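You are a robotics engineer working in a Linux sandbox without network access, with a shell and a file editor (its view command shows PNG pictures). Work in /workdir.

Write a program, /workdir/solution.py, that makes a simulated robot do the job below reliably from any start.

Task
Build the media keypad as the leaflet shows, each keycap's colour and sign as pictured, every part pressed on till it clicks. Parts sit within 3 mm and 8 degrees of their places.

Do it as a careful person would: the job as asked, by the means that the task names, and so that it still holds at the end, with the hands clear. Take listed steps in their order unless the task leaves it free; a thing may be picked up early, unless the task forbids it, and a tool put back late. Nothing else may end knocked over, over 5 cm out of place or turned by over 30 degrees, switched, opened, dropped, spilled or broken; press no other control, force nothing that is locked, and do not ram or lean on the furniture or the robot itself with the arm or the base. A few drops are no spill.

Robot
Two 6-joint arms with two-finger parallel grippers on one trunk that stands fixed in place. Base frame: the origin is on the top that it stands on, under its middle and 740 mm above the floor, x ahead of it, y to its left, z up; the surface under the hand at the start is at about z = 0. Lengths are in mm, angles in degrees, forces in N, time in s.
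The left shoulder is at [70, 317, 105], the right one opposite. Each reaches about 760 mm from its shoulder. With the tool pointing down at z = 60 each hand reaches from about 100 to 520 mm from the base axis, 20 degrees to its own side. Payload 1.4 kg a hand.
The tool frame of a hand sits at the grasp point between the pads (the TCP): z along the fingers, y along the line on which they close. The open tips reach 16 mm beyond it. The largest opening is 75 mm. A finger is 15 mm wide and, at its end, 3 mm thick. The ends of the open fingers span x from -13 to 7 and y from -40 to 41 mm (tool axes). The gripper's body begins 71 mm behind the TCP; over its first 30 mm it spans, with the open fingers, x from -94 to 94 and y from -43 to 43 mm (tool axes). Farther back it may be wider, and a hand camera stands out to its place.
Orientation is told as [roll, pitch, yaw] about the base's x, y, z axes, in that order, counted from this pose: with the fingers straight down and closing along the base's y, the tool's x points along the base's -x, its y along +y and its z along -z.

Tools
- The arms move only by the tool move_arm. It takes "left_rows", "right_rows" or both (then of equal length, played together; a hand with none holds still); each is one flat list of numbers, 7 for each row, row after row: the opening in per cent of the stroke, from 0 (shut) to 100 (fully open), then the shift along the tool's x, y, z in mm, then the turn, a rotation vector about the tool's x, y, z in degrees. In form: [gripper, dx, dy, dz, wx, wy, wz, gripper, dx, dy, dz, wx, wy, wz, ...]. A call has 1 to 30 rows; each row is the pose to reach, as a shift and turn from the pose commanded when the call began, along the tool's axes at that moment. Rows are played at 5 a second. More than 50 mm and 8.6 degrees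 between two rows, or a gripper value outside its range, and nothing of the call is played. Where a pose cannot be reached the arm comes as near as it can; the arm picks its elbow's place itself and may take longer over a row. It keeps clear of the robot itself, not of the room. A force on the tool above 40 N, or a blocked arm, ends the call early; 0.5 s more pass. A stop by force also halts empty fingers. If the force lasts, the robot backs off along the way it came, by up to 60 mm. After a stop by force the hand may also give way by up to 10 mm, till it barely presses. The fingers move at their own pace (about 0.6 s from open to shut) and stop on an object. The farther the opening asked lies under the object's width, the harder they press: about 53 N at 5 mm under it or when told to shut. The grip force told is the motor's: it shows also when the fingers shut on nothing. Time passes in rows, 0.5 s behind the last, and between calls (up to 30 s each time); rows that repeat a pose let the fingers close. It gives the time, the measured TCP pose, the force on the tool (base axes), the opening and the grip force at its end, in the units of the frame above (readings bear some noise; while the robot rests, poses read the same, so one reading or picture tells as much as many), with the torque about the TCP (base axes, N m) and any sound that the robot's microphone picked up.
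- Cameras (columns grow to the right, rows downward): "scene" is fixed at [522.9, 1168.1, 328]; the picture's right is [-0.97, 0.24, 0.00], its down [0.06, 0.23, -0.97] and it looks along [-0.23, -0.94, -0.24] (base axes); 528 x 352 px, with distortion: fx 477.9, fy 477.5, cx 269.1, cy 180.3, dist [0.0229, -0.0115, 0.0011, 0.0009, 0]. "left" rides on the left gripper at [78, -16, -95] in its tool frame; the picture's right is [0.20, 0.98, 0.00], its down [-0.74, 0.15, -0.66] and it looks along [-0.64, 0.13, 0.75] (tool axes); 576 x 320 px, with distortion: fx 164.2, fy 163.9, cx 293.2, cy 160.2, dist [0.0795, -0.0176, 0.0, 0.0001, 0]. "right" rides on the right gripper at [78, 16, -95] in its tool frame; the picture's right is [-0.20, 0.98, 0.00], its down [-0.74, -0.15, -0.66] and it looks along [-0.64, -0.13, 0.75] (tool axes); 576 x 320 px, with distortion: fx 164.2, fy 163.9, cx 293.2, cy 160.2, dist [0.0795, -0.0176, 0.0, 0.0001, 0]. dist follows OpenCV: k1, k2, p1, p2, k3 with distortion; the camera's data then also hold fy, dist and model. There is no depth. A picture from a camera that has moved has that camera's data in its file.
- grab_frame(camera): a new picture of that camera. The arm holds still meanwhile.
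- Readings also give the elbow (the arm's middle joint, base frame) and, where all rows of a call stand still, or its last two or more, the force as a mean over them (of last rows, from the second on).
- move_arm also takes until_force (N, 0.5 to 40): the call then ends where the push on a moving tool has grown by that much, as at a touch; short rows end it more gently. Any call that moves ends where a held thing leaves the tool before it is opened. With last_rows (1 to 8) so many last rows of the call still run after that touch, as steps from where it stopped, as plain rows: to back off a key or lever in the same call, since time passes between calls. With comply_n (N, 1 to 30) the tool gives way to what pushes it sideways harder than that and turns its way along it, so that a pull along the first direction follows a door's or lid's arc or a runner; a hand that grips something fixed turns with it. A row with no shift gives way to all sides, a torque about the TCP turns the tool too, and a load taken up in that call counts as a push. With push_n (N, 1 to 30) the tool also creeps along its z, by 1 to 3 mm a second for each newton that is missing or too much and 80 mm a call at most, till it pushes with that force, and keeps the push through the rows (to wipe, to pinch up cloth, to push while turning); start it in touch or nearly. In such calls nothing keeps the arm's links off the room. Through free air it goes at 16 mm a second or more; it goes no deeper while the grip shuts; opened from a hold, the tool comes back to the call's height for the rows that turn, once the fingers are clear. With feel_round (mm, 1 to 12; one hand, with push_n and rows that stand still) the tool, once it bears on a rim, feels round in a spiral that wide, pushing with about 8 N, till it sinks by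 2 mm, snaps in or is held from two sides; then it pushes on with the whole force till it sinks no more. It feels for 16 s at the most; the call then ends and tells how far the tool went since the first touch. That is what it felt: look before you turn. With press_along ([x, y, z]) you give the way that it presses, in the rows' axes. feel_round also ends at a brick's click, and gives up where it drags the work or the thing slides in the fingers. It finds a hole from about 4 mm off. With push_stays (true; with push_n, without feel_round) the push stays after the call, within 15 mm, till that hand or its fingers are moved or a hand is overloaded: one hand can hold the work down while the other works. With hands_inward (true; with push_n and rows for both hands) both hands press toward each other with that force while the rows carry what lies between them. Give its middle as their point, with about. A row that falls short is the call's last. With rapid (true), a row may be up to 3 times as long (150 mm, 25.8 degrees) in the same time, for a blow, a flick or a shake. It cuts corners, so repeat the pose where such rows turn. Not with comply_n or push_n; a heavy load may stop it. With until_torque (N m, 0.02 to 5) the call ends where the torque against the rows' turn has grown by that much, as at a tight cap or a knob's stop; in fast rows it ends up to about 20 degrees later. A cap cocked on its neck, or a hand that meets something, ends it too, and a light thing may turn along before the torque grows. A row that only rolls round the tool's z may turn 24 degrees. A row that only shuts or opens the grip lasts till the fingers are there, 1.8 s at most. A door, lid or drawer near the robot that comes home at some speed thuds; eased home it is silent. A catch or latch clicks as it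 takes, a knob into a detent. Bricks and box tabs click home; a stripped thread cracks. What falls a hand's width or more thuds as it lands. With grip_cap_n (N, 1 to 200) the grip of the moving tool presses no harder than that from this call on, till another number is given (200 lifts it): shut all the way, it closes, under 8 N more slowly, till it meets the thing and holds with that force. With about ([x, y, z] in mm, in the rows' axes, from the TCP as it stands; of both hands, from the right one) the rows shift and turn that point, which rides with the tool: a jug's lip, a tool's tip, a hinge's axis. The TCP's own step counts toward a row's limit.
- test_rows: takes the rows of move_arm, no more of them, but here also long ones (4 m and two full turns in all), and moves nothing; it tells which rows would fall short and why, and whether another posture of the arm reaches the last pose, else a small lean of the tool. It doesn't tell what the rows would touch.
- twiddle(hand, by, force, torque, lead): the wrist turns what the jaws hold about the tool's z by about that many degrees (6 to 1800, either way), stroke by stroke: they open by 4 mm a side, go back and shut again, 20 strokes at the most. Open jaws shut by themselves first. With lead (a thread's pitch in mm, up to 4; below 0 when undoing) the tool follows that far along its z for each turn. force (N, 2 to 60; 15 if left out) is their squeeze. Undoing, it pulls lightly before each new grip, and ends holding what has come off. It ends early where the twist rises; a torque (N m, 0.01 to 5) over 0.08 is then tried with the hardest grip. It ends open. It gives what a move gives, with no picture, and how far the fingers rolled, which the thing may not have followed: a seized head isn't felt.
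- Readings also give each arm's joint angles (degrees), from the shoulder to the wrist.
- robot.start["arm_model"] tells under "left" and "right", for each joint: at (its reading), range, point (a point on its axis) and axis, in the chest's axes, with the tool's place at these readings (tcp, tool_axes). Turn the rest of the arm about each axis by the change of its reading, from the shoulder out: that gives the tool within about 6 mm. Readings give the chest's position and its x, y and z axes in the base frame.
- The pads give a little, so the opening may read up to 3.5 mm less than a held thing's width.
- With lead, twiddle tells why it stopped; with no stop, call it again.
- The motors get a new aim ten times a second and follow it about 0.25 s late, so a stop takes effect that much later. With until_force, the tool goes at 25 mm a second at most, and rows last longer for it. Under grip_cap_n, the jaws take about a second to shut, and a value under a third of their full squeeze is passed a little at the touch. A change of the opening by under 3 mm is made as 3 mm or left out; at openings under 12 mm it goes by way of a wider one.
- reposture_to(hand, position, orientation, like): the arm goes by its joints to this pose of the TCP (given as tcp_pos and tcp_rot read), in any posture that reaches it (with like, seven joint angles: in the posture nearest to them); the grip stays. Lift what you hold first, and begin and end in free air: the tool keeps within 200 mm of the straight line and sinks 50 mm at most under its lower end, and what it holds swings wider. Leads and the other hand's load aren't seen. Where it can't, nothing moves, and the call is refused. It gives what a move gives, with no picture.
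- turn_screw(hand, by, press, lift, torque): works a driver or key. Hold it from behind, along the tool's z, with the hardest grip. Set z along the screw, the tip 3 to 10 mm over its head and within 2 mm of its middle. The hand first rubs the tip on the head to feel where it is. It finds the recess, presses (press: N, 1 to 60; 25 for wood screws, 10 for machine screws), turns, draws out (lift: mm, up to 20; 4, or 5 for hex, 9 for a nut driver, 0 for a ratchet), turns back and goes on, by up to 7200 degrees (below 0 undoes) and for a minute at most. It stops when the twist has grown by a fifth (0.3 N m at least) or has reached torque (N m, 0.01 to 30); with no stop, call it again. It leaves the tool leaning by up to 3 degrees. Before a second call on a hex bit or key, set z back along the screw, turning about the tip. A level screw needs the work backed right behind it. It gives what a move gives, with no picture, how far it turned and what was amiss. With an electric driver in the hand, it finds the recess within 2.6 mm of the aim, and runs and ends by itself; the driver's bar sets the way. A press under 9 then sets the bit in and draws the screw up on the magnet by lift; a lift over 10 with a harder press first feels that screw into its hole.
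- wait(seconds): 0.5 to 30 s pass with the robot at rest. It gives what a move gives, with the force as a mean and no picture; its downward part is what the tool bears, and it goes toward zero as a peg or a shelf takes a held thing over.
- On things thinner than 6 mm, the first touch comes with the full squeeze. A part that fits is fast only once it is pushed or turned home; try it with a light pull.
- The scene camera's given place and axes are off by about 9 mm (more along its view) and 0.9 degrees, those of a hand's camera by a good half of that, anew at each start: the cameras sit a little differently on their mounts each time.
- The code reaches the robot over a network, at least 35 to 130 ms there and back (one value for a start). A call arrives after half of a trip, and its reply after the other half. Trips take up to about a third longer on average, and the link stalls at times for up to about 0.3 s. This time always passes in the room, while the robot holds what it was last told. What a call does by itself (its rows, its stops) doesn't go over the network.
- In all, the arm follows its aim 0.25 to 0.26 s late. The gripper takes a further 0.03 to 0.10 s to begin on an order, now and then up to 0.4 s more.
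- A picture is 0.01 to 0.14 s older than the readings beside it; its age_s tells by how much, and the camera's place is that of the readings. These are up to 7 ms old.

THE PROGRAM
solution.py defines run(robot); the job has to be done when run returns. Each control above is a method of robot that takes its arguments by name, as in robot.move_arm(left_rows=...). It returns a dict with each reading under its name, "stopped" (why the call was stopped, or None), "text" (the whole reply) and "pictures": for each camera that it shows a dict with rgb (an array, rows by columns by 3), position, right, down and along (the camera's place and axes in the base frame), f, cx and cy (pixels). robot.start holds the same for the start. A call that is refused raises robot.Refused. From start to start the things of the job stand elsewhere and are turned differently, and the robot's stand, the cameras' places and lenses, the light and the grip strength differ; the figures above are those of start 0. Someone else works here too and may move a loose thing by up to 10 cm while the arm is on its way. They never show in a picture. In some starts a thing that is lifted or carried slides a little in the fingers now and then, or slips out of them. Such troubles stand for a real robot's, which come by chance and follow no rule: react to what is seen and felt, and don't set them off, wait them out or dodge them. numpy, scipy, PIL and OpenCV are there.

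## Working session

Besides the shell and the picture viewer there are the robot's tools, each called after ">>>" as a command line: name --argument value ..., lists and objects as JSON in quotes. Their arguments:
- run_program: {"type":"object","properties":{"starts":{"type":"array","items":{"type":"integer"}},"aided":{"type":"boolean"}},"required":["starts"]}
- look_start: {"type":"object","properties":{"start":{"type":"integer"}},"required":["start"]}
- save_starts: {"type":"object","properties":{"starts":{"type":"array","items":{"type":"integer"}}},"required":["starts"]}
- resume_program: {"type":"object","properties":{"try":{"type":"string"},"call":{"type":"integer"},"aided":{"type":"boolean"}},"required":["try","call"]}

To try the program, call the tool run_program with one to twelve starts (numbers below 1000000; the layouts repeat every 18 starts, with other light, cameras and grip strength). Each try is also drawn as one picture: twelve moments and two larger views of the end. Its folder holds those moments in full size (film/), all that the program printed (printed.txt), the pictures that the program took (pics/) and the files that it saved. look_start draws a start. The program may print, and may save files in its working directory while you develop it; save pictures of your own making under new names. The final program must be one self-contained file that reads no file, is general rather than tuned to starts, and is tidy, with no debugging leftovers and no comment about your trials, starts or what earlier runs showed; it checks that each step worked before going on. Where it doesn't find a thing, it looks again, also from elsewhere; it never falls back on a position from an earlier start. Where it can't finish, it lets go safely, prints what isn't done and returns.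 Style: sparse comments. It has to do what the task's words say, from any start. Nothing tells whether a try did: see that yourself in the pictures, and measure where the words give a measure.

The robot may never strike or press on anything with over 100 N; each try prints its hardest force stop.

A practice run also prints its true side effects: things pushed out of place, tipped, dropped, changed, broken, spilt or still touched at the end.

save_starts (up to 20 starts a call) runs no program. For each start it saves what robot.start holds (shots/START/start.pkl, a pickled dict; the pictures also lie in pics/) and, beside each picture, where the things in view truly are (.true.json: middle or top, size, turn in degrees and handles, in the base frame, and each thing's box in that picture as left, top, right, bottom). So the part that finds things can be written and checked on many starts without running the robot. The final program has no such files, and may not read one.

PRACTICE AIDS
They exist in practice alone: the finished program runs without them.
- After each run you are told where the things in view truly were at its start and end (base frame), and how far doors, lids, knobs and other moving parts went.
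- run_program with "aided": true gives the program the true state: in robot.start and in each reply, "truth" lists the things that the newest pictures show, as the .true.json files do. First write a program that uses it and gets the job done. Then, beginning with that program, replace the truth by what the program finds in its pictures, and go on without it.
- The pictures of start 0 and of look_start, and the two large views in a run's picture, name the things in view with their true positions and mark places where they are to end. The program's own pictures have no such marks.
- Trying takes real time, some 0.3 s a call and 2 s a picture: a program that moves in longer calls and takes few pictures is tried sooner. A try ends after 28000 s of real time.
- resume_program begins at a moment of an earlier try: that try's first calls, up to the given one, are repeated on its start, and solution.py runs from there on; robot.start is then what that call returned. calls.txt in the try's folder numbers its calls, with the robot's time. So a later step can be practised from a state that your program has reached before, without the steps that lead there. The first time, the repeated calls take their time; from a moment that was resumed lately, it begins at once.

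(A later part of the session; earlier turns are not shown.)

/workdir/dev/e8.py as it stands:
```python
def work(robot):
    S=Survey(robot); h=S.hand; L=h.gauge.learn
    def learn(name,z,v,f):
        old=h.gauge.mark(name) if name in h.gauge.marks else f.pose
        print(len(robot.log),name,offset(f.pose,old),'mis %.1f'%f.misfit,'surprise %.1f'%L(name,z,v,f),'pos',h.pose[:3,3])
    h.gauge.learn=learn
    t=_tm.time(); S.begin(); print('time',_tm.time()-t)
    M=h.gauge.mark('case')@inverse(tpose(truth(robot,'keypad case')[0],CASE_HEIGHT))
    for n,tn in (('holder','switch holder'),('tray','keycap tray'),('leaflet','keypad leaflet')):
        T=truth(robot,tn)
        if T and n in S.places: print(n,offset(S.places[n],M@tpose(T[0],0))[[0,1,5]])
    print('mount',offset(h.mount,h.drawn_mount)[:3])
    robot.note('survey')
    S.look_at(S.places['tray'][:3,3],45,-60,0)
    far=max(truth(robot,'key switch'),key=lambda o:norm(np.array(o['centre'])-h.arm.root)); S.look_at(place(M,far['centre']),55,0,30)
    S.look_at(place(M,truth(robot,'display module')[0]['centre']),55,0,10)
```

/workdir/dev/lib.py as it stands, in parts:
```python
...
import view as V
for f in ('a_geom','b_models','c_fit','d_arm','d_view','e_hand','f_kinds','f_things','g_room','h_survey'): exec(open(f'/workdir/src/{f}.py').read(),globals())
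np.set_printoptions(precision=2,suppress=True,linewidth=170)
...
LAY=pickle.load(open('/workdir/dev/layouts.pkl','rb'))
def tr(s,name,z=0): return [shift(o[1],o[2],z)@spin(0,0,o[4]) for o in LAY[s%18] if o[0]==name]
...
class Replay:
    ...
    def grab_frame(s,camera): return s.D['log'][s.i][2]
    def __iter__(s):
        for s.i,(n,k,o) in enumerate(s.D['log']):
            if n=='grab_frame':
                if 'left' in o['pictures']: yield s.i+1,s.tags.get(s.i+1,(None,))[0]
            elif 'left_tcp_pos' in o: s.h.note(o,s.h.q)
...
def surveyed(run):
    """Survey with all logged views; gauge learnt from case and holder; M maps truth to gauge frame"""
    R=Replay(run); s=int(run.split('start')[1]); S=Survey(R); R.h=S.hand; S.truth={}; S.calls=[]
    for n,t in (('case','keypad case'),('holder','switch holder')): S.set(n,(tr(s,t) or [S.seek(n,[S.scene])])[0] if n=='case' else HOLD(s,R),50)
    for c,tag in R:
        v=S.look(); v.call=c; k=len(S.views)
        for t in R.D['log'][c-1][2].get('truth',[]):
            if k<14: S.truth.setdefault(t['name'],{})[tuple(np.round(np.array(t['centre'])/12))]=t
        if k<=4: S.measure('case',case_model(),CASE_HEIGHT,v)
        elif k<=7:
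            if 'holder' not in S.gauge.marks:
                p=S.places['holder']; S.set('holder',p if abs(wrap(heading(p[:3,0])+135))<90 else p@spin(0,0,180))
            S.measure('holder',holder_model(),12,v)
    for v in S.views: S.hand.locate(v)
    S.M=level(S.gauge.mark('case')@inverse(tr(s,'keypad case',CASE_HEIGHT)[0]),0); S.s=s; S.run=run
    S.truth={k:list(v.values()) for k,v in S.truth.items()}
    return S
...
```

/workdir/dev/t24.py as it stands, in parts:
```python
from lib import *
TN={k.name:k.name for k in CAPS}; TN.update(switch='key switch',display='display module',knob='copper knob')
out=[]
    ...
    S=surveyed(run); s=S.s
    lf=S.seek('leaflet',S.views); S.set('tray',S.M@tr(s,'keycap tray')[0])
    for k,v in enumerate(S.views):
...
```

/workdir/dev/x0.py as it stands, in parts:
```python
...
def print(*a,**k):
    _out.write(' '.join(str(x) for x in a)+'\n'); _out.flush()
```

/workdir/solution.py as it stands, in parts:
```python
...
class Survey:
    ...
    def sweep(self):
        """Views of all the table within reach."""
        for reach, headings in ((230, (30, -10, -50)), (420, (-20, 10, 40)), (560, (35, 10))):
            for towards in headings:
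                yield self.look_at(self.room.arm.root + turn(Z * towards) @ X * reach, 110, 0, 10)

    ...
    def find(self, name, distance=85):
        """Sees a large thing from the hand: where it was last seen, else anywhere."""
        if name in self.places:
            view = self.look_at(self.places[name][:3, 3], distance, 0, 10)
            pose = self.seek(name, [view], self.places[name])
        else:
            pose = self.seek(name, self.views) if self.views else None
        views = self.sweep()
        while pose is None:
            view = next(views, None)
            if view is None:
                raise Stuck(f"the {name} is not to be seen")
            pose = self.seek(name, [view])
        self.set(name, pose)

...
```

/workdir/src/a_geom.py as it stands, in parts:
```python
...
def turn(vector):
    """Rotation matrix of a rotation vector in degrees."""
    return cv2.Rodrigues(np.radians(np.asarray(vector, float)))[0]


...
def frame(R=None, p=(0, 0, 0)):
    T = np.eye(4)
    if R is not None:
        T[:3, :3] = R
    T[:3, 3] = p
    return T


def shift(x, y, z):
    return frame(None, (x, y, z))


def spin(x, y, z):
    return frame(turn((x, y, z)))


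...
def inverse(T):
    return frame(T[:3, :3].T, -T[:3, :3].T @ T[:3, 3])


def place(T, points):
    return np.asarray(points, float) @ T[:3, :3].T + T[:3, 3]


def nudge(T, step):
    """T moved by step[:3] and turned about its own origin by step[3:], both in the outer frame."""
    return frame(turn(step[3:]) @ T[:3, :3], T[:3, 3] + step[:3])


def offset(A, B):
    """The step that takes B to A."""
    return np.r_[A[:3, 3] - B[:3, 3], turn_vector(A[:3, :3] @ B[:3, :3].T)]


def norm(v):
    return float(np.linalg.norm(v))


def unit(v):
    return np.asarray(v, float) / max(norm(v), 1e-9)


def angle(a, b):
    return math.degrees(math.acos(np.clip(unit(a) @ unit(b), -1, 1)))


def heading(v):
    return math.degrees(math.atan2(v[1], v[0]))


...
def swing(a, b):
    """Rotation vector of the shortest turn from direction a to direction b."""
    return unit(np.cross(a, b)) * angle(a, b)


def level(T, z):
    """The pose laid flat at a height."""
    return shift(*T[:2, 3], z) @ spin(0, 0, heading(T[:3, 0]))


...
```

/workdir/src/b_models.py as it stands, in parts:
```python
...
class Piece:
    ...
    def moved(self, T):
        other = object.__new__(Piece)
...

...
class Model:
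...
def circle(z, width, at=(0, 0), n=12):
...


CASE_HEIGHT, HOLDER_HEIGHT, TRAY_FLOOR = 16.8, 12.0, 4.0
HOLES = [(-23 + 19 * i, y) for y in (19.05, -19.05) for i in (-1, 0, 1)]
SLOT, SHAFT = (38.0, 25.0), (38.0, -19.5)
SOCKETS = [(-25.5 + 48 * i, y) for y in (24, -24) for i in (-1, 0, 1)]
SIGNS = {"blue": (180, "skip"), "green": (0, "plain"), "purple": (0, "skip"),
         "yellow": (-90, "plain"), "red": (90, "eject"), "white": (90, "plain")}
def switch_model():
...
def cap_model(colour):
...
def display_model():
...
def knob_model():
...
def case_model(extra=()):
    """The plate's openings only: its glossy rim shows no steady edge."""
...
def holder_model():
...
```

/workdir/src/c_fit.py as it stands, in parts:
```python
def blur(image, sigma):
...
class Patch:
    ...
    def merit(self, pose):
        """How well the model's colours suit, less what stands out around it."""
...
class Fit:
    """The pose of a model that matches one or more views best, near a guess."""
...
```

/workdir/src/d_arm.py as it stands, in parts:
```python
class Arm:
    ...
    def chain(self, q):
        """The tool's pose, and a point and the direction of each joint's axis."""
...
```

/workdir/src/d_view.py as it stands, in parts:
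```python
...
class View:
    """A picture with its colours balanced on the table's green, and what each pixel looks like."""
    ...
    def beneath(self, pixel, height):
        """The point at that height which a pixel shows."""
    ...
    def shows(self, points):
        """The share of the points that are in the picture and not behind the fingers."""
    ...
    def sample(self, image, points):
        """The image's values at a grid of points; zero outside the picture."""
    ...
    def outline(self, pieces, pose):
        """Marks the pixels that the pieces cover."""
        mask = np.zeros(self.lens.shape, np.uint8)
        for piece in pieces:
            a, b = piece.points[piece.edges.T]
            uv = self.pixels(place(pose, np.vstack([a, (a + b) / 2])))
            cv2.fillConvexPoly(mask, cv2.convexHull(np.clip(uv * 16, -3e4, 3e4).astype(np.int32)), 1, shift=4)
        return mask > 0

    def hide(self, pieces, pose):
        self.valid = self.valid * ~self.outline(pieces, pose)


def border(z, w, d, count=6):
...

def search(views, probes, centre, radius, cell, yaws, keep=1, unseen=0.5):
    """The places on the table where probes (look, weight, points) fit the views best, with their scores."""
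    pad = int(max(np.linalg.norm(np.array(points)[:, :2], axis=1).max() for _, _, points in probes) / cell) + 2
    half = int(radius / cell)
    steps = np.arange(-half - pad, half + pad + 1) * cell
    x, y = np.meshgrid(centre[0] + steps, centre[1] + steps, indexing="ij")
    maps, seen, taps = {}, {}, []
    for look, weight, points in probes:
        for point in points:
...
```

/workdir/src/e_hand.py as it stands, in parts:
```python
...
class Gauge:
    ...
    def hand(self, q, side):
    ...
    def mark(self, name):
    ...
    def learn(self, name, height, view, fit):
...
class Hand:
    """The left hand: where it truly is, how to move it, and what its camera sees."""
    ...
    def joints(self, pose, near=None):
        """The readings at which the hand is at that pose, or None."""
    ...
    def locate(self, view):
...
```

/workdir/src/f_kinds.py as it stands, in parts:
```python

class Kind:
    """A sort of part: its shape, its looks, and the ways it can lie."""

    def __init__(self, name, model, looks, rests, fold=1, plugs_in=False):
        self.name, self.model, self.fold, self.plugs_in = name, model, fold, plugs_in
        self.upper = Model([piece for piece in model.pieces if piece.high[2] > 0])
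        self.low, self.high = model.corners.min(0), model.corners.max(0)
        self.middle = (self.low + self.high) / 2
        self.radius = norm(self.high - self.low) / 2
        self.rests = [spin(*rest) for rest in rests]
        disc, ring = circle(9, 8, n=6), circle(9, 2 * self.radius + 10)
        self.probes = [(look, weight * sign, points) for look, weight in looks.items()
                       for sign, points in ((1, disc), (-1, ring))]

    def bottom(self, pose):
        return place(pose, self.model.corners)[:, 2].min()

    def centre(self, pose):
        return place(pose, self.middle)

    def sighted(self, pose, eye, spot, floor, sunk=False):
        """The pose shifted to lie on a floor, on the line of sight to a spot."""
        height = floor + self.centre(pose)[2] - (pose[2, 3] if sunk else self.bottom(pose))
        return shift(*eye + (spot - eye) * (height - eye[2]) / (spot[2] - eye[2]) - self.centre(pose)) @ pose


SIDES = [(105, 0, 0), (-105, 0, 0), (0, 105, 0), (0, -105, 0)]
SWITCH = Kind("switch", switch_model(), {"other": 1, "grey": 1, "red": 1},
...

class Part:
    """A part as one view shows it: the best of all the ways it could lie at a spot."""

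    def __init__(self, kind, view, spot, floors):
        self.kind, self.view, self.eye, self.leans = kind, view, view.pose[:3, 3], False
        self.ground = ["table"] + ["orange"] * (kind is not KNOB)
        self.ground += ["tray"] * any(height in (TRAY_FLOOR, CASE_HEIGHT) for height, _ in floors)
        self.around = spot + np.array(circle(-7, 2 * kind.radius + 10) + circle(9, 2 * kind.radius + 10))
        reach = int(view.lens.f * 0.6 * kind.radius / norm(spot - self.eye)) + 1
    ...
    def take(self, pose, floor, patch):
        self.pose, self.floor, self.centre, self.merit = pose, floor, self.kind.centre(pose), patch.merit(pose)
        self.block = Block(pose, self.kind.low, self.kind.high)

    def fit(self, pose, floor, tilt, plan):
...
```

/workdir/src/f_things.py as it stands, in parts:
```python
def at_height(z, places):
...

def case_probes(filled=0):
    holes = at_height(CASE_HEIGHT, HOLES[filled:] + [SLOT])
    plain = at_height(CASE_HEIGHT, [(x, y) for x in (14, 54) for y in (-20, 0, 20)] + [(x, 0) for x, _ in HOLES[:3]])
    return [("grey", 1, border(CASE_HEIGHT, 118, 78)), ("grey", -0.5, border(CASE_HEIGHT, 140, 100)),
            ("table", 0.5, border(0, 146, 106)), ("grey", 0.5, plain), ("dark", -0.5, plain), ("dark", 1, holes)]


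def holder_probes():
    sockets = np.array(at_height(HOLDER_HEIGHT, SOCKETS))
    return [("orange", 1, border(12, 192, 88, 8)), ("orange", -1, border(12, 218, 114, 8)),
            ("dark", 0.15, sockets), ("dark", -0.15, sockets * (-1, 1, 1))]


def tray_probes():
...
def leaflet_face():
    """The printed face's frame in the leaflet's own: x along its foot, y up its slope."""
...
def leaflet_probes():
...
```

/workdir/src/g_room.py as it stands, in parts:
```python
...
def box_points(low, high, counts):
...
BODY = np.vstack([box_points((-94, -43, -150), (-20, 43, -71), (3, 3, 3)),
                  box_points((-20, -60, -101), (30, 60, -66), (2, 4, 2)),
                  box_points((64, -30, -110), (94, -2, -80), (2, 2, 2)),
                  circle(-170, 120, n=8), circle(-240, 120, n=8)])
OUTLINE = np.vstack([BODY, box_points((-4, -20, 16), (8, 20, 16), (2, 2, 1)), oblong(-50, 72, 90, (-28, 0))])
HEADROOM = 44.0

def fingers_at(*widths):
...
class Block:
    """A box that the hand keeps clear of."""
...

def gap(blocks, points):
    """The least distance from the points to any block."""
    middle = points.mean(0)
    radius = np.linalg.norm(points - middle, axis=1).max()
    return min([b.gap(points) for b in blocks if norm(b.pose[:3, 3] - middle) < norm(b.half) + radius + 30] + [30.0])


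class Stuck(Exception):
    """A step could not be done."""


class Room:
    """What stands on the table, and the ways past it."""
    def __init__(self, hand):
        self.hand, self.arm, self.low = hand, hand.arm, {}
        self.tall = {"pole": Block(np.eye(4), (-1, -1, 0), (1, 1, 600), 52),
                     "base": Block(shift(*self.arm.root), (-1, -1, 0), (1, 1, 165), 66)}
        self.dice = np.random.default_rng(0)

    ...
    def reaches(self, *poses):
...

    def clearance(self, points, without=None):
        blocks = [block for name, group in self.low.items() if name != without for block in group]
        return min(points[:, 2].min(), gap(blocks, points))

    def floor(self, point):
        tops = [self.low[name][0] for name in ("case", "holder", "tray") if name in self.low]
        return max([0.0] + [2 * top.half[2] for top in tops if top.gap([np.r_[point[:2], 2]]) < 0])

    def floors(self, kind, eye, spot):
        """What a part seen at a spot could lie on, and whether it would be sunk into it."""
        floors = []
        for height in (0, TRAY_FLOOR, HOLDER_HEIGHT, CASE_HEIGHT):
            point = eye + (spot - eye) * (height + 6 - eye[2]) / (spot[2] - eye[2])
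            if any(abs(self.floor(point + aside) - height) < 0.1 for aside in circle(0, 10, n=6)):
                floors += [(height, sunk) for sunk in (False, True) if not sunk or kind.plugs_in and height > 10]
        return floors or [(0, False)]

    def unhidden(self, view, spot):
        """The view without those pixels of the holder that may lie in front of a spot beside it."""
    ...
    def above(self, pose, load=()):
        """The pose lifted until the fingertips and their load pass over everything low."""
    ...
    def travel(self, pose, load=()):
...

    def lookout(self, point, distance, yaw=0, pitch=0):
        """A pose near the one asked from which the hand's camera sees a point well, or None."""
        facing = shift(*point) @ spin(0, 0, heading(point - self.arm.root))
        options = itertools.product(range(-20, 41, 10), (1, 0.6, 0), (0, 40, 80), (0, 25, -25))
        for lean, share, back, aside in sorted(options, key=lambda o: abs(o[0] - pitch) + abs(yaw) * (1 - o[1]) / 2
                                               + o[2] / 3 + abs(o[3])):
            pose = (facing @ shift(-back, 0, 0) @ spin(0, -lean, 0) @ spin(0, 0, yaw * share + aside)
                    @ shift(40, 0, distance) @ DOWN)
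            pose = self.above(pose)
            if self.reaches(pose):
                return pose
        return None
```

```bash
cd /workdir; python - <<'E'
p='src/d_view.py'; s=open(p).read()
a=s.index('def search(')
s=s[:a]+'''def search(views, probes, centre, radius, cell, yaws, keep=1):
    """The places on the table where probes (look, weight, points) fit the views best, with scores up to 1."""
    pad = int(max(np.linalg.norm(np.array(points)[:, :2], axis=1).max() for _, _, points in probes) / cell) + 2
    half = int(radius / cell)
    steps = np.arange(-half - pad, half + pad + 1) * cell
    x, y = np.meshgrid(centre[0] + steps, centre[1] + steps, indexing="ij")
    maps, seen, taps = {}, {}, []
    for look, weight, points in probes:
        for point in points:
            z = round(point[2])
            if (look, z) not in maps:
                grid = np.dstack([x, y, np.full_like(x, z)])
                if z not in seen:
                    seen[z] = sum(v.sample(v.valid, grid) for v in views)
                total = sum(v.sample((2 * v.looks[look] - 1) * v.valid, grid) for v in views)
                maps[look, z] = blur(total / np.maximum(seen[z], 1), 0.5), np.minimum(seen[z], 1)
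            taps.append((*maps[look, z], weight / len(points), point))
    size, spots = 2 * half + 1, np.array([tap[3] for tap in taps])
    scores, whole = np.zeros((len(yaws), size, size), np.float32), sum(abs(weight) for _, weight, _ in probes)
    for score, yaw in zip(scores, yaws):
        shown = np.zeros_like(score)
        for (image, mask, weight, _), (i, j, _) in zip(taps, np.round(place(spin(0, 0, yaw), spots) / cell).astype(int) + pad):
            score += weight * image[i:i + size, j:j + size]
            shown += abs(weight) * mask[i:i + size, j:j + size]
        score /= 0.25 * whole + 0.75 * np.maximum(shown, 0.3 * whole)
    found = []
    for _ in range(keep):
        k, i, j = np.unravel_index(scores.argmax(), scores.shape)
        found.append((float(scores[k, i, j]), shift(x[i + pad, 0], y[0, j + pad], 0) @ spin(0, 0, yaws[k])))
        near = int(14 / cell)
        scores[:, max(i - near, 0):i + near + 1, max(j - near, 0):j + near + 1] = -1
    return found
'''
open(p,'w').write(s)

p='src/f_things.py'; s=open(p).read()
s=s.replace('''def case_probes(filled=0):
    holes = at_height(CASE_HEIGHT, HOLES[filled:] + [SLOT])
''','''def case_probes(filled=0):
    holes = at_height(CASE_HEIGHT, HOLES[filled:] + [SLOT])
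''').replace('''("dark", -0.5, plain), ("dark", 1, holes)]''','''("dark", -0.5, plain),
            ("dark", len(holes) / 7, holes)]''')
s=s.replace('''    sockets = np.array(at_height(HOLDER_HEIGHT, SOCKETS))
    return [("orange", 1, border(12, 192, 88, 8)), ("orange", -1, border(12, 218, 114, 8)),
            ("dark", 0.15, sockets), ("dark", -0.15, sockets * (-1, 1, 1))]''','''    return [("orange", 1, border(12, 192, 88, 8)), ("orange", -1, border(12, 218, 114, 8))]''')
s=s.rstrip()+'\n'
open(p,'w').write(s)

p='src/f_kinds.py'; s=open(p).read()
a=s.index('class Kind'); b=s.index('    def bottom')
s=s[:a]+'''class Kind:
    """A sort of part: its shape, its looks, the ways it can lie and where it is held."""

    def __init__(self, name, model, looks, rests, core, tips, fold=1, foot=0.0, home=0, never=None, enough=0.3):
        self.name, self.model, self.fold, self.foot, self.never, self.enough = name, model, fold, foot, never, enough
        self.upper = Model([piece for piece in model.pieces if piece.high[2] > 0])
        self.low, self.high = model.corners.min(0), model.corners.max(0)
        self.middle, self.radius = (self.low + self.high) / 2, norm(self.high - self.low) / 2
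        self.rests, self.home = [spin(*rest) for rest in rests], spin(home, 0, 0)[2, :3]
        self.core, self.tips, self.looks = core, tips, list(looks)
        disc, ring = circle(9, 8, n=6), circle(9, 2 * self.radius + 10)
        self.probes = [(look, weight * sign, points) for look, weight in looks.items()
                       for sign, points in ((1, disc), (-1, ring))]

'''+s[b:]
a=s.index('SIDES = '); b=s.index('class Part')
s=s[:a]+'''    def settled(self, pose):
        """The pose it falls into when let go on the table, and by how many degrees."""
        ups = [(rest @ spin(0, 0, a))[2, :3] for rest in self.rests for a in range(0, 360, 360 // self.fold)]
        fall = min((swing(pose[:3, :3] @ up, Z) for up in ups), key=norm)
        pose = nudge(pose, np.r_[0, 0, 0, fall])
        return shift(0, 0, -self.bottom(pose)) @ pose, norm(fall)


SWITCH = Kind("switch", switch_model(), {"red": 1, "grey": 1, "other": 1}, [(0, 0, 0), (79, 0, 0), (113, 0, 0)],
              core=(15.6, 15.6, 2.8), tips=-1.0, fold=4, foot=6.2)
CAPS = [Kind(colour + " keycap", cap_model(colour), {colour: 1},
             [(0, 0, 0), (105, 0, 0), (-105, 0, 0), (0, 105, 0), (0, -105, 0), (180, 0, 0)],
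             core=(18, 18, 4.4), tips=1.2, never="red" if colour == "white" else None, enough=0.25)
        for colour in SIGNS]
DISPLAY = Kind("display", display_model(), {"black": 1, "other": 0.5},
               [(24, 0, 0), (0, 0, 0), (90, 0, 0), (-90, 0, 0), (-59, 0, 0), (180, 0, 0), (0, 90, 0), (0, -90, 0)],
               core=(34, 20, 9.8), tips=3.0, foot=6.6, home=15, enough=0.25)
KNOB = Kind("knob", knob_model(), {"copper": 1}, [(0, 0, 0), (90, 0, 0)], core=(22, 22, 13.3), tips=4.0, fold=24,
            enough=0.62)
KINDS = [SWITCH, *CAPS, DISPLAY, KNOB]


class Site:
    """A part's place in the case, and how far above it a part that misses comes to rest."""

    def __init__(self, name, kind, at, seat, entry, clear):
        self.name, self.kind, self.pose, self.entry, self.clear = name, kind, shift(*at, seat), entry, clear
        self.in_row = at in HOLES
        self.pieces = [piece.moved(self.pose) for piece in kind.upper.pieces]


SITES = [Site(f"switch {i + 1}", SWITCH, at, 0.0, 6.2, 8) for i, at in enumerate(HOLES)]
SITES += [Site(kind.name, kind, at, 6.6, 3.7, 12) for kind, at in zip(CAPS, HOLES)]
SITES += [Site("display", DISPLAY, SLOT_BODY, 0.0, 6.6, 8.5), Site("knob", KNOB, SHAFT, 2.0, 9.2, 11)]


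'''+s[b:]
s=s.replace('''        self.pose, self.floor, self.centre, self.merit = pose, floor, self.kind.centre(pose), patch.merit(pose)
        self.block = Block(pose, self.kind.low, self.kind.high)
''','''        kind = self.kind
        self.pose, self.floor, self.centre, self.merit = pose, floor, kind.centre(pose), patch.merit(pose)
        self.block = prism(place(pose, kind.model.corners))
        if kind.never:
            top = place(pose, circle(kind.high[2], 4))
            self.merit -= float(self.view.sample(self.view.looks[kind.never], top[None]).mean())
''')
s=s.replace("self.kind.centre(pose)) @ pose\n\n\n    def settled","self.kind.centre(pose)) @ pose\n\n    def settled").replace("self.centre(pose)) @ pose\n\n\n    def settled","self.centre(pose)) @ pose\n\n    def settled")
open(p,'w').write(s)

p='src/b_models.py'; s=open(p).read()
s=s.replace("SLOT, SHAFT = (38.0, 25.0), (38.0, -19.5)","SLOT, SLOT_BODY, SHAFT = (38.0, 25.0), (38.0, 20.1), (38.0, -19.5)")
open(p,'w').write(s)

p='src/g_room.py'; s=open(p).read()
s=s.replace('HEADROOM = 44.0','HEADROOM = 50.0')
a=s.index('def gap(blocks'); b=s.index('class Stuck')
s=s[:a].rstrip()+'''

    def under(self, points, aside):
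        """The height of an upright block, widened a little, beneath each point."""
        within = (np.abs(place(self.inward, points))[:, :2] < self.half[:2] + aside).all(1)
        return within * (self.pose[2, 3] + self.half[2])


def prism(points):
    (x, y), (w, d), yaw = cv2.minAreaRect(np.float32(points[:, :2]))
    return Block(shift(x, y, 0) @ spin(0, 0, yaw), (-w / 2, -d / 2, 0), (w / 2, d / 2, points[:, 2].max()))


def gap(blocks, points):
    return min(block.gap(points) for block in blocks)


'''+s[b:]
s=s.replace("self.hand, self.arm, self.low = hand, hand.arm, {}","self.hand, self.arm, self.low, self.parts = hand, hand.arm, {}, []")
a=s.index('    def clearance'); b=s.index('    def floor(')
s=s[:a]+'''    def blocks(self, near, without=None):
        blocks = sum(self.low.values(), [part.block for part in self.parts if part is not without])
        return [block for block in blocks if block.gap([near]) < 170]

    @staticmethod
    def headroom(blocks, points, aside):
        """How far the points can go straight down."""
        points = points[points[:, 2] < points[:, 2].min() + 40]
        return float((points[:, 2] - np.max([0 * points[:, 2]] + [b.under(points, aside) for b in blocks], 0)).min())

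'''+s[b:]
s=s.replace("kind.plugs_in and","kind.foot and")
s=s.replace("def lookout(self, point, distance, yaw=0, pitch=0):","def lookout(self, point, distance, yaw, pitch, beyond, load):").replace("shift(40, 0, distance)","shift(beyond, 0, distance)").replace("            pose = self.above(pose)\n","            pose = self.above(pose, load)\n")
s=s.replace("range(-20, 41, 10), (1, 0.6, 0), (0, 40, 80), (0, 25, -25))","range(-20, 41, 10), (1, 0.6, 0), (0, 40, 80, -40), (0, 25, -25, 70, -70))").replace("+ o[2] / 3 +","+ abs(o[2]) / 3 +")
open(p,'w').write(s)
E
cat > src/h_survey.py <<'E'


class Survey:
    """Finds the things on the table, and gauges the arm on the case and the holder."""

    HEIGHTS = {"case": CASE_HEIGHT, "holder": HOLDER_HEIGHT}
    ENOUGH = {"case": 0.5, "holder": 0.6, "tray": 0.68, "leaflet": 0.3}

    def __init__(self, robot):
        self.robot, self.hand = robot, Hand(robot)
        self.room, self.gauge = Room(self.hand), self.hand.gauge
        self.scene = View(robot.start["pictures"]["scene"])
        self.views, self.places, self.seated, self.held = [], {}, [], None
        self.probes = {"case": case_probes(), "holder": holder_probes(), "tray": tray_probes(),
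                       "leaflet": leaflet_probes()}
        self.grid = np.dstack(np.meshgrid(np.arange(0.0, 800, 5), np.arange(0.0, 800, 5), [0], indexing="ij"))
        self.green = np.zeros(self.grid.shape[:2], np.float32)

    @property
    def load(self):
        return [place(self.held.pose, self.held.kind.model.corners)] if self.held else []

    def look(self):
        view = self.hand.look()
        self.views = self.views[-11:] + [view]
        near = np.linalg.norm(self.grid - view.pose[:3, 3], axis=2) < 420
        self.green = np.maximum(self.green, near * view.sample(view.looks["table"] * view.valid, self.grid))
        return view

    def look_at(self, point, distance, yaw=0, pitch=10, beyond=20):
        pose = self.room.lookout(np.asarray(point, float), distance, yaw, pitch, beyond, self.load)
        if pose is not None:
            self.room.travel(pose, self.load)
        return self.look()

    def sweep(self):
        """Views of all the table within reach."""
        for reach, headings in ((220, (60, 15, -30, -70)), (400, (-15, 15, 45)), (560, (40, 15))):
            for towards in headings:
                yield self.look_at(self.room.arm.root + turn(Z * towards) @ X * reach, 100)

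    def seek(self, name, views, near=None, radius=130):
        """The likeliest place of a large thing, with its score."""
        centre, radius = (self.room.arm.root, 700) if near is None else (near[:3, 3], radius)
        yaws = np.arange(0, 360 if name in ("case", "leaflet") else 180, 4)
        if name in self.gauge.marks:
            yaws = heading(self.places[name][:3, 0]) + np.arange(-44, 45, 4)
        rough = search(views, self.probes[name], centre, radius, 5.0, yaws)[0][1]
        return self.adjust(name, views, rough, 12)

    def adjust(self, name, views, pose, radius):
        return search(views, self.probes[name], pose[:3, 3], radius, 1.5, heading(pose[:3, 0]) + np.arange(-5, 5.1))[0]

    def set(self, name, pose, margin=10):
        self.places[name] = pose = level(pose, self.HEIGHTS.get(name, 0)) if name != "case" else pose
        foot = level(pose, 0)
        if name == "leaflet":
            self.room.tall[name] = Block(foot @ leaflet_face(), (-210, 0, -120), (210, 297, 0), margin)
            self.room.low[name] = [Block(foot, (-210, -96, 0), (210, 96, 3))]
        elif name == "tray":
            self.room.low[name] = [Block(foot, (-115, -65, 0), (115, 65, TRAY_FLOOR))]
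            self.room.low[name] += [Block(foot, (x - w, y - d, 0), (x + w, y + d, 9)) for x, y, w, d in (
                (113, 0, 3, 65), (-113, 0, 3, 65), (0, 63, 115, 3), (0, -63, 115, 3))]
        elif name == "holder":
            self.room.low[name] = [Block(foot, (-102, -50, 0), (102, 50, HOLDER_HEIGHT))]
        else:
            self.room.low[name] = [Block(foot, (-64, -44, 0), (64, 44, CASE_HEIGHT)),
                                   Block(foot @ shift(*SHAFT, 0), (-3, -3, 0), (3, 3, 28.5))]
            self.room.low[name] += [prism(place(pose @ site.pose, site.kind.model.corners)) for site in self.seated]

    def guesses(self, name):
        if name in self.places:
            yield self.places[name]
        scene = View(self.robot.grab_frame(camera="scene")["pictures"]["scene"], self.scene.lens)
        for views in itertools.chain([[scene], [self.hand.locate(view) for view in self.views]], zip(self.sweep())):
            score, pose = self.seek(name, views) if views else (0, None)
            if score > 0.7 * self.ENOUGH[name]:
                yield pose

    def find(self, name):
        """Sees a large thing from the hand: where it was last seen, else anywhere."""
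        for pose in self.guesses(name):
            for _ in range(3):
                view = self.look_at(pose[:3, 3], *((70, 0, 10, 20) if name == "case" else (100, 0, 15, 0)))
                score, found = self.seek(name, [view], pose)
                if score < 0.7 * self.ENOUGH[name]:
                    break
                if score > self.ENOUGH[name] and norm(offset(found, pose)[:2]) < 50:
                    self.set(name, level(found, self.HEIGHTS.get(name, 0)))
                    return view
                pose = found
        raise Stuck(f"the {name} is not to be seen")

    def fit(self, name, view, pose, slack):
        """The case's or the holder's pose near a guess, with what lies on them left out."""
        view = copy.copy(view)
        if self.held:
            view.hide(self.held.kind.model.pieces, view.hand @ self.held.pose, 2)
        if name == "holder":
            other = cv2.morphologyEx(np.uint8(view.looks["other"] > 0.5), cv2.MORPH_OPEN, np.ones((5, 5), np.uint8))
            view.valid = view.valid * (1 - cv2.dilate(other, np.ones((7, 7), np.uint8)))
        model = holder_model() if name == "holder" else case_model(sum((site.pieces for site in self.seated), []))
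        guess = level(pose, self.HEIGHTS[name])
        return Fit(model, [view], guess, slack, ((2, 10), (1, 10)), around=place(guess, model.corners))

    def calibrate(self, name, view):
        """Lets the gauge learn from one view of the case or the holder."""
        score, rough = self.adjust(name, [view], self.places[name], 40)
        if score > 0.8 * self.ENOUGH[name]:
            turns = (0,) if name in self.gauge.marks or name == "case" else (0, 180)
            fit = min((self.fit(name, view, rough @ spin(0, 0, a), (8, 3)) for a in turns), key=lambda fit: fit.cost)
            self.gauge.learn(name, self.HEIGHTS[name], view, fit)
            for known in self.gauge.marks:
                self.set(known, self.gauge.mark(known))

    def track(self, name, view):
        """Follows a large thing in a view; false if it is not where it was."""
        score, rough = self.adjust(name, [view], self.places[name], 9)
        if score < 0.8 * self.ENOUGH[name]:
            return False
        if name in self.HEIGHTS:
            slack = (4, 4, 0.4, 0.15, 0.15, 2) if name == "case" else (3, 3, 0.1, 0.05, 0.05, 1)
            fits = [self.fit(name, view, pose, slack) for pose in (self.places[name], rough)]
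            self.tracked = min(fits, key=lambda fit: fit.cost / fit.area)
            self.set(name, self.tracked.pose)
        return True

    def see_leaflet(self, margin):
        score, pose = self.seek("leaflet", [self.hand.locate(view) for view in self.views], self.places.get("leaflet"))
        if score > self.ENOUGH["leaflet"]:
            self.set("leaflet", pose, margin)

    def begin(self):
        for name in self.probes:
            score, pose = self.seek(name, [self.scene])
            if score > 0.8 * self.ENOUGH[name]:
                self.set(name, level(pose, self.HEIGHTS.get(name, 0)), 50)
        for name, shots in (("case", ((60, 70, 0, 35), (60, -70, 10, 35), (45, 0, -10, 30))),
                            ("holder", ((70, -60, 25, 20), (70, 60, 25, 20)))):
            self.calibrate(name, self.find(name))
            self.see_leaflet(25)
            for shot in shots:
                self.calibrate(name, self.look_at(self.places[name][:3, 3], *shot))
        self.find("tray")
        self.see_leaflet(10)
        for view in self.views[-4:]:
            self.notice(self.hand.locate(view), KINDS)

    def plausible(self, view, spot, kind):
        eye = view.pose[:3, 3]
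        return (norm(spot - eye) < 300 and view.shows(spot + circle(0, 1.6 * kind.radius)) > 0.75
                and gap(self.room.tall.values(), np.linspace(eye, spot, 12)[3:]) > 0
                and all(norm((spot - place(self.places["case"], site.pose[:3, 3]))[:2]) > site.kind.radius + 3
                        for site in self.seated))

    def notice(self, view, kinds, centre=None, radius=170, on_case=False):
        """Renews the list of loose parts from a view."""
        centre = view.beneath(view.lens.centre + (0, 40), 9) if centre is None else centre
        eye, found = view.pose[:3, 3], []
        for kind in kinds:
            for score, pose in search([view], kind.probes, centre, radius, 2.5, [0], 10):
                spot = pose[:3, 3] + 9 * Z
                if score > 0.25 and self.plausible(view, spot, kind) and (
                        on_case or self.room.low["case"][0].gap([spot]) > 3):
                    found.append(Part(kind, self.room.unhidden(view, spot), spot, self.room.floors(kind, eye, spot)))
        found = sorted((part for part in found if part.merit > part.kind.enough), key=lambda part: -part.merit)
        old = [part for part in self.room.parts if not (
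            part.kind in kinds and np.abs(part.centre - centre)[:2].max() < radius - 8
            and norm(part.centre - eye) < 210 and self.plausible(view, part.centre, part.kind))]
        self.room.parts = []
        for part in sorted(found + old, key=lambda part: part.view.pose is not view.pose and norm(part.centre - part.eye)):
            if all(norm((part.centre - other.centre)[:2]) > (part.kind.radius + other.kind.radius) / 2
                   for other in self.room.parts):
                self.room.parts.append(part)
        return [part for part in found if part in self.room.parts]
E
python - <<'E'
p='/workdir/src/d_view.py'; s=open(p).read()
s=s.replace('''    def hide(self, pieces, pose):
        self.valid = self.valid * ~self.outline(pieces, pose)''','''    def hide(self, pieces, pose, margin=0):
        self.valid = self.valid * (1 - cv2.dilate(self.outline(pieces, pose), np.ones((2 * margin + 1,) * 2, np.uint8)))''').replace("        return mask > 0\n","        return mask\n")
open(p,'w').write(s)
E
cat > src/i_plan.py <<'E'


def hand_frame(closing, pitch):
    """The hand's attitude that closes along a direction, pitched away from its camera."""
    down = unit(closing * closing[2] - Z)
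    return frame(np.c_[np.cross(closing, down), closing, down]) @ spin(0, -pitch, 0)


PITCHES = (0, 7, -7, 14, -14, 21, -21, 28, -28, 34, -34, 40, 45, 50)
UPS = np.array([hand_frame(Y, pitch)[2, :3] for pitch in PITCHES[:-1]])


class Held:
    """A part between the fingers: its pose in the hand, and whether that is known well."""

    def __init__(self, kind, pose, sure=True):
        self.kind, self.pose, self.sure = kind, pose, sure


class Grasp:
    def __init__(self, kind, core, faces, closing, pitch, aside):
        self.kind, self.core, self.faces, self.pitch = kind, core, faces, pitch
        self.width, self.skew = faces[1], angle(closing, core[:3, 1])
        attitude = hand_frame(closing, pitch)
        point = core[:3, 3] + Z * (kind.tips - faces[2] / 2 - abs(pitch) / 20) + np.cross(closing, -Z) * aside
        self.pose = shift(*point) @ attitude @ shift(-1.85 - 6 * np.clip(pitch / 30, -1, 1), 0, -16)
        self.align = np.r_[0, 0, 0, swing(core[:3, 1], closing)]

    def held(self, hand, pose):
        """The part's pose in the hand once the fingers have squared and centred it."""
        core = inverse(pose) @ self.core
        squared_core = inverse(hand) @ pose @ core
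        squared_core = nudge(squared_core, np.r_[0, -squared_core[1, 3], 0, swing(squared_core[:3, 1], Y)])
        return squared_core @ inverse(core)

    def cover(self):
        """The area of a gripped face that lies on a pad."""
        length, _, height = self.faces
        x, _, z = place(inverse(self.pose) @ self.core, FACE * (length, 0, height)).T
        return length * height * float(((z < 15.5) & (x < 7.5) & (x > z - 20)).mean())


FACE = box_points((-0.45, 0, -0.44), (0.45, 0, 0.44), (10, 1, 8))


class Planner:
    """Chooses grasps, ways into the case, and places to put a part down for a better grasp."""

    def __init__(self, survey):
        self.survey, self.room, self.hand = survey, survey.room, survey.hand
        self.failed = []

    def insertion(self, site, held):
        """The seated part's pose in the case that suits the hand best, or None."""
        options, load = [], [place(held, site.kind.model.corners)]
        for a in range(0, 360, 360 // site.kind.fold):
            way = site.pose @ spin(0, 0, a) @ inverse(held)
            pose = self.survey.places["case"] @ way
            if (angle(way[:3, 2], -Z) < 18 and (abs(way[1, 1]) > 0.9 or not site.in_row)
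                    and self.room.reaches(pose, self.room.above(pose, load))):
                options.append((abs(self.hand.joints(pose)[5]), a))
        return site.pose @ spin(0, 0, min(options)[1]) if options else None

    def candidates(self, kind, pose, exact):
        round_part = kind.fold > 4
        for a in range(0, 360, 15 if round_part else 90):
            core = pose @ spin(0, 0, a) @ shift(0, 0, kind.core[2] / 2)
            faces, axis = np.array(kind.core)[[1, 0, 2] if a % 180 == 90 else [0, 1, 2]], core[:3, 1]
            slope = 90 - angle(axis, Z)
            twists = (0,) if exact or round_part and pose[2, 2] > 0.8 else (0, 14, -14, 27, -27)
            for twist, rise in itertools.product(twists, {slope} if exact else {slope, 0, 10, -10}):
                closing = turn(Z * (heading(axis) + twist)) @ turn(-Y * rise) @ X
                if abs(rise) < 32 and angle(closing, axis) < 30:
                    for pitch, aside in itertools.product(PITCHES, (0,) if exact else (0, 4, -4)):
                        grasp = Grasp(kind, core, faces, closing, pitch, aside)
                        grasp.inside = grasp.held(grasp.pose, pose)
                        left = math.degrees(math.acos(min((UPS @ grasp.inside[:3, :3] @ kind.home).max(), 1)))
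                        grasp.direct = grasp.skew < 3 and not aside and angle(grasp.inside[:3, 2], -Z) < 15.5
                        grasp.cost = (grasp.skew / 7 + abs(pitch) / 25 + abs(rise) / 15 + abs(aside) / 3
                                      + max(left - 10, 0) / 8 + 6 * (not grasp.direct))
                        yield grasp

    def weigh(self, grasp, site, pose, blocks):
        """Adds what the surroundings cost, lifting the grasp clear of them."""
        if not self.room.reaches(grasp.pose, self.room.above(grasp.pose)):
            return math.inf
        corners = place(inverse(grasp.pose) @ pose, grasp.kind.model.corners)
        nominal, options = grasp.pose, []
        for spare, aside, extra in ((4.5, 2.5, 0), (3, 1.8, 1.5), (2.2, 1.0, 4)):
            opening = 2 * (np.abs(corners[:, 1]).max() + spare)
            points = place(nominal, np.vstack([fingers_at(opening, (opening + grasp.width) / 2, grasp.width), BODY]))
            room = self.room.headroom(blocks, points, aside)
            lift = max(1.3 - room, 0)
            grasp.pose = shift(0, 0, lift) @ nominal
            cover = grasp.cover()
            edgy = self.room.headroom(blocks, place(nominal, fingers_at(opening)), -1) > room + 1
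            if cover > 4:
                options.append((extra + max(22 - cover, 0) / 4 + 2 * edgy, opening, lift, None if edgy else room + lift))
        if not options:
            return math.inf
        cost, grasp.opening, lift, grasp.drop = min(options, key=lambda option: option[0])
        grasp.pose = shift(0, 0, lift) @ nominal
        if grasp.direct and self.insertion(site, grasp.held(grasp.pose, pose)) is None:
            cost += 6
        steps = [offset(grasp.pose, other) for other in self.failed]
        cost += 3 * sum(norm(step[:2]) < 12 and norm(step[3:]) < 12 for step in steps)
        return grasp.cost + cost + max(12 - self.hand.arm.room(self.hand.joints(grasp.pose)), 0) / 8

    def grasp(self, site, pose, part=None, exact=False, like=None):
        """The best grasp of a part lying at a pose, or None."""
        blocks, best, lowest = self.room.blocks(pose[:3, 3], part), None, math.inf
        grasps = list(self.candidates(site.kind, pose, exact))
        for grasp in grasps:
            grasp.cost += 0 if like is None else min(norm(offset(grasp.pose, like.pose)[3:]) / 10, 2)
        for grasp in sorted(grasps, key=lambda grasp: grasp.cost):
            if grasp.cost >= lowest:
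                break
            grasp.cost = self.weigh(grasp, site, pose, blocks)
            if grasp.cost < lowest:
                best, lowest = grasp, grasp.cost
        return best

    def spots(self):
        """Free places on the table, the roomiest first."""
        root, options = self.room.arm.root, []
        green = cv2.erode(self.survey.green, cv2.getStructuringElement(cv2.MORPH_ELLIPSE, (11, 11)))
        for reach, towards in itertools.product(range(220, 420, 20), range(-60, 80, 5)):
            spot = root + turn(Z * towards) @ X * reach
            if spot.min() >= 0 and green[int(spot[0] / 5), int(spot[1] / 5)] > 0.5:
                free = min(gap(self.room.blocks(spot) + list(self.room.tall.values()), [spot + 2 * Z]), 60)
                tried = sum(norm((pose[:3, 3] - spot)[:2]) < 40 for pose in self.failed)
                options.append((abs(reach - 310) / 8 + norm(spot - self.hand.pose[:3, 3]) / 40 + 20 * tried - free, spot))
        chosen = []
        for _, spot in sorted(options, key=lambda option: option[0]):
            if all(norm(spot - other) > 60 for other in chosen):
                chosen.append(spot)
        return chosen[:5]

    def put_down(self, site, held):
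        """The hand's pose that leaves the part on the table as handy as can be."""
        kind, options = held.kind, []
        corners = place(held.pose, kind.model.corners)
        points = np.vstack([corners, fingers_at(self.hand.width, self.hand.width + 10)])
        for rank, spot in enumerate(self.spots()):
            blocks = self.room.blocks(spot)
            for yaw in (0, 30, -30, 60, -60, 90, -90):
                closing = turn(Z * (heading(spot - self.room.arm.root) + yaw)) @ Y
                attitudes = [hand_frame(closing, pitch) for pitch in PITCHES[:-1]]
                tried = 0
                for attitude in sorted(attitudes, key=lambda T: angle((T @ held.pose)[:3, :3] @ kind.home, Z)):
                    middle = kind.centre(attitude @ held.pose)
                    pose = shift(*(spot - middle)[:2], -place(attitude, points)[:, 2].min()) @ attitude
                    rest, fall = kind.settled(pose @ held.pose)
                    if (tried < 2 and fall < 32 and self.room.headroom(blocks, place(pose, BODY), 8) > 8
                            and self.room.headroom(blocks, place(pose, points), 8) > -0.1
                            and self.room.reaches(pose, self.room.above(pose, [corners]))):
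                        tried += 1
                        after = self.grasp(site, rest, exact=True)
                        options.append((rank + fall / 6 + abs(yaw) / 60 + (after.cost if after else 30), pose, rest))
            if options and min(option[0] for option in options) < rank + 5:
                break
        if not options:
            raise Stuck("no free place to put a part down")
        return min(options, key=lambda option: option[0])[1:]
E
sed -i "s/'h_survey'):/'h_survey','i_plan'):/" dev/lib.py
cat > dev/t28.py <<'E'
from lib import *
# planner on all layouts from truth
class Fake:
    start=V.load('016_start2')['start']
TN={k.name:k.name for k in CAPS}; TN.update(switch='key switch',display='display module',knob='copper knob')
class P0: pass
def poses(kind,o,hold):
    x,y,z,yaw,t=o[1:]; c=np.array([x,y,z],float)
    if t==0: Rs=[spin(0,0,yaw)]
    elif kind is DISPLAY and z==6: Rs=[spin(0,0,yaw)@spin(24,0,0)]
    elif t>70: Rs=[spin(0,0,yaw)@spin(s*t,0,0) for s in (1,-1)]+([spin(0,0,yaw+90)@spin(t,0,0)] if kind is SWITCH else [])
    else:
        l=place(inverse(hold),c); n=hold[:3,:3]@unit(np.maximum(np.abs(l)-(102,50,99),0)*np.sign(l)) if np.any(np.abs(l[:2])>(102,50)) else X
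        Rs=[frame(turn(np.cross(Z,n)*t*s))@spin(0,0,yaw) for s in ((1,-1) if kind is SWITCH else (1,))]
    out=[]
    for R in Rs:
        T=shift(*c-kind.centre(R))@R
        if z==14 and kind.foot: T[2,3]=12
        else: T[2,3]+=(4 if kind not in (SWITCH,DISPLAY) else 0)-kind.bottom(T)
        out.append(T)
    return out
HOLDS={1:(512,509,-144),5:(527,499,-123),11:(530,502,-135),4:(529,519,-134),9:(518,470,-121)}
for s in range(18)[int(sys.argv[1])::2]:
    S=Survey(Fake); PL=Planner(S); S.green[:,:120]=1
    hx,hy,ha=HOLDS.get(s,(495,467,-135)); hold=shift(hx,hy,0)@spin(0,0,ha)
    S.set('case',tr(s,'keypad case',CASE_HEIGHT)[0]); S.set('holder',hold); S.set('tray',tr(s,'keycap tray')[0]); S.set('leaflet',(tr(s,'keypad leaflet')+[shift(470,60,0)@spin(0,0,-130)])[0])
    for kind in KINDS:
        for o in LAY[s]:
            if o[0]==TN[kind.name]:
                p=P0(); p.kind=kind; p.poses=poses(kind,o,hold); p.o=o; p.block=prism(place(p.poses[0],kind.model.corners)); S.room.parts.append(p)
    print('layout',s,flush=True)
    for p in list(S.room.parts):
        site=[x for x in SITES if x.kind is p.kind][0]
        for pose in p.poses:
            t0=time.time(); txt=''; part=p
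            for step in range(4):
                g=PL.grasp(site,pose,part)
                if g is None: txt+=' NONE'; break
                H=g.held(g.pose,pose); d=g.skew<3 and PL.insertion(site,H) is not None
                txt+=' [c%.1f p%d sk%d o%d cov%d dr%s]'%(g.cost,g.pitch,g.skew,g.opening,g.cover(),'%.1f'%g.drop if g.drop is not None else '-')
                if d: txt+=' in'; break
                S.hand.width=g.width; hp,pose=PL.put_down(site,Held(p.kind,H)); txt+=' put(%d,%d t%d)'%(*pose[:2,3],angle((hp@H)[:3,2],Z)); part=None
            if txt.count('[')>2 or 'NONE' in txt or float(txt.split()[0][2:])>9.5 or time.time()-t0>8 or s==0: print('  ',p.kind.name[:7],p.o[1:],txt,'%.1fs'%(time.time()-t0),flush=True)
E
cd dev; (timeout 550 python t28.py 0 > o0.txt 2>&1 & timeout 550 python t28.py 1 > o1.txt 2>&1; wait); cat o0.txt o1.txt
```

```text
layout 0
   switch (571.0, 353.0, 8.0, 78.0, 0)  [c6.8 p21 sk0 o24 cov27 dr3.5] put(186,571 t0) [c0.0 p0 sk0 o24 cov38 dr5.2] in 3.4s
   switch (542.0, 387.0, 8.0, 105.0, 0)  [c0.6 p14 sk0 o24 cov30 dr3.7] in 1.2s
   switch (605.0, 435.0, 8.0, -139.0, 0)  [c7.1 p28 sk0 o24 cov22 dr3.6] put(186,571 t0) [c0.0 p0 sk0 o24 cov38 dr5.2] in 3.6s
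   switch (525.0, 589.0, 8.0, 51.0, 0)  [c8.1 p0 sk9 o25 cov38 dr2.5] put(186,571 t0) [c0.0 p0 sk0 o24 cov38 dr5.2] in 4.3s
   switch (492.0, 561.0, 8.0, 102.0, 0)  [c2.1 p14 sk0 o21 cov30 dr3.7] in 1.3s
   switch (478.0, 353.0, 8.0, -20.0, 0)  [c0.0 p0 sk0 o24 cov38 dr5.2] in 1.2s
   blue ke (154.0, 168.0, 9.0, -128.0, 0)  [c0.0 p0 sk0 o27 cov36 dr1.3] in 1.2s
   green k (221.0, 176.0, 9.0, -128.0, 0)  [c0.0 p0 sk0 o27 cov36 dr1.3] in 1.1s
   purple  (124.0, 130.0, 9.0, -128.0, 0)  [c0.0 p0 sk0 o27 cov36 dr1.3] in 1.2s
   yellow  (162.0, 100.0, 9.0, -128.0, 0)  [c0.0 p0 sk0 o27 cov36 dr1.3] in 1.1s
   red key (183.0, 206.0, 9.0, -128.0, 0)  [c0.0 p0 sk0 o27 cov36 dr1.3] in 1.0s
   white k (192.0, 138.0, 9.0, -128.0, 0)  [c0.0 p0 sk0 o27 cov36 dr1.3] in 1.0s
   display (374.0, 455.0, 10.0, 66.0, 90)  [c7.3 p-14 sk0 o42 cov117 dr6.6] put(187,571 t36) [c0.6 p14 sk0 o43 cov98 dr5.5] in 3.6s
   display (374.0, 455.0, 10.0, 66.0, 90)  [c9.8 p45 sk0 o43 cov110 dr5.8] put(186,571 t10) [c0.0 p0 sk0 o42 cov93 dr9.6] in 2.5s
   knob (112.0, 76.0, 12.0, -128.0, 0)  [c0.0 p0 sk0 o30 cov135 dr4.0] in 1.0s
layout 2
   switch (593.0, 529.0, 10.0, 90.0, 17)  [c12.3 p34 sk26 o31 cov20 dr2.1] put(186,571 t6) [c0.0 p0 sk0 o24 cov38 dr5.2] in 16.5s
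   switch (593.0, 529.0, 10.0, 90.0, 17)  [c13.6 p34 sk29 o30 cov26 dr-] put(186,571 t2) [c0.0 p0 sk0 o24 cov38 dr5.2] in 21.0s
   switch (466.0, 549.0, 8.0, -47.0, 79)  [c11.3 p14 sk0 o24 cov30 dr4.0] put(185,570 t64) [c7.8 p-14 sk0 o24 cov30 dr4.0] put(187,571 t19) [c0.0 p0 sk0 o24 cov38 dr5.2] in 9.0s
layout 4
   switch (564.0, 588.0, 14.0, -134.0, 0)  [c14.1 p-34 sk14 o27 cov5 dr1.3] put(186,571 t0) [c0.0 p0 sk0 o24 cov38 dr5.2] in 22.7s
layout 6
   display (510.0, 589.0, 10.0, 55.0, 90)  [c11.8 p-21 sk28 o47 cov117 dr2.1] put(186,570 t31) [c0.6 p-14 sk0 o43 cov102 dr5.5] in 4.0s
layout 8
layout 10
   switch (530.0, 536.0, 14.0, -135.0, 0)  [c11.5 p-34 sk0 o24 cov5 dr1.3] put(186,571 t0) [c0.0 p0 sk0 o24 cov38 dr5.2] in 12.4s
layout 12
   switch (606.0, 482.0, 8.0, 6.0, 0)  [c9.9 p28 sk9 o26 cov19 dr1.3] put(186,571 t0) [c0.0 p0 sk0 o24 cov38 dr5.2] in 9.9s
layout 14
   switch (498.0, 561.0, 8.0, -95.0, 0)  [c10.2 p34 sk0 o21 cov21 dr3.5] put(186,571 t0) [c0.0 p0 sk0 o24 cov38 dr5.2] in 7.1s
layout 16
   switch (589.0, 593.0, 8.0, -112.0, 0)  [c9.6 p40 sk14 o27 cov22 dr3.2] put(186,571 t0) [c0.0 p0 sk0 o24 cov38 dr5.2] in 8.2s
   switch (389.0, 412.0, 8.0, -88.0, 79)  [c12.9 p40 sk17 o28 cov18 dr1.3] put(186,571 t6) [c0.0 p0 sk0 o24 cov38 dr5.2] in 6.0s
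   switch (389.0, 412.0, 8.0, -88.0, 79)  [c13.4 p0 sk0 o24 cov4 dr1.3] put(186,570 t57) [c7.8 p-14 sk0 o24 cov30 dr4.0] put(187,571 t19) [c0.0 p0 sk0 o24 cov38 dr5.2] in 7.2s
   switch (389.0, 412.0, 8.0, -88.0, 79)  [c12.8 p-7 sk0 o24 cov4 dr1.3] put(187,571 t26) [c0.0 p0 sk0 o24 cov38 dr5.2] in 8.6s
layout 1
   switch (558.0, 572.0, 14.0, -144.0, 0)  NONE 14.7s
   display (406.0, 448.0, 10.0, 93.0, 90)  [c9.8 p45 sk0 o43 cov110 dr5.8] put(186,571 t10) [c0.0 p0 sk0 o42 cov93 dr9.6] in 1.8s
layout 3
   switch (604.0, 486.0, 8.0, 38.0, 0)  [c9.8 p45 sk13 o27 cov22 dr2.8] put(186,571 t0) [c0.0 p0 sk0 o24 cov38 dr5.2] in 6.0s
layout 5
   switch (547.0, 574.0, 14.0, -123.0, 0)  [c11.6 p-34 sk0 o24 cov5 dr1.3] put(186,571 t0) [c0.0 p0 sk0 o24 cov38 dr5.2] in 11.2s
layout 7
   switch (530.0, 536.0, 14.0, -135.0, 0)  [c11.5 p-34 sk0 o24 cov5 dr1.3] put(186,571 t0) [c0.0 p0 sk0 o24 cov38 dr5.2] in 14.7s
layout 9
   switch (586.0, 518.0, 8.0, -116.0, 79)  [c15.3 p-34 sk13 o25 cov4 dr1.3] put(186,571 t4) [c0.0 p0 sk0 o24 cov38 dr5.2] in 6.8s
   switch (586.0, 518.0, 8.0, -116.0, 79)  [c22.5 p-34 sk13 o25 cov4 dr1.3] put(184,572 t79) [c7.1 p-28 sk0 o24 cov30 dr3.9] put(186,571 t10) [c0.0 p0 sk0 o24 cov38 dr5.2] in 15.2s
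   switch (586.0, 518.0, 8.0, -116.0, 79)  NONE 8.9s
   switch (469.0, 406.0, 8.0, -109.0, 0)  NONE 15.0s
   switch (496.0, 382.0, 8.0, 135.0, 0)  NONE 19.2s
layout 11
   switch (639.0, 525.0, 8.0, 156.0, 0)  [c11.6 p40 sk9 o26 cov14 dr1.3] put(186,571 t0) [c0.0 p0 sk0 o24 cov38 dr5.2] in 15.1s
layout 13
   switch (566.0, 557.0, 8.0, 73.0, 0)  [c11.0 p28 sk26 o29 cov25 dr3.6] put(186,571 t0) [c0.0 p0 sk0 o24 cov38 dr5.2] in 10.5s
layout 15
layout 17
   switch (673.0, 498.0, 8.0, 43.0, 0)  [c9.8 p45 sk13 o27 cov22 dr2.9] put(186,571 t0) [c0.0 p0 sk0 o24 cov38 dr5.2] in 5.5s
   switch (617.0, 497.0, 8.0, -39.0, 0)  [c11.1 p40 sk14 o27 cov21 dr3.2] put(186,571 t0) [c0.0 p0 sk0 o24 cov38 dr5.2] in 10.4s
```

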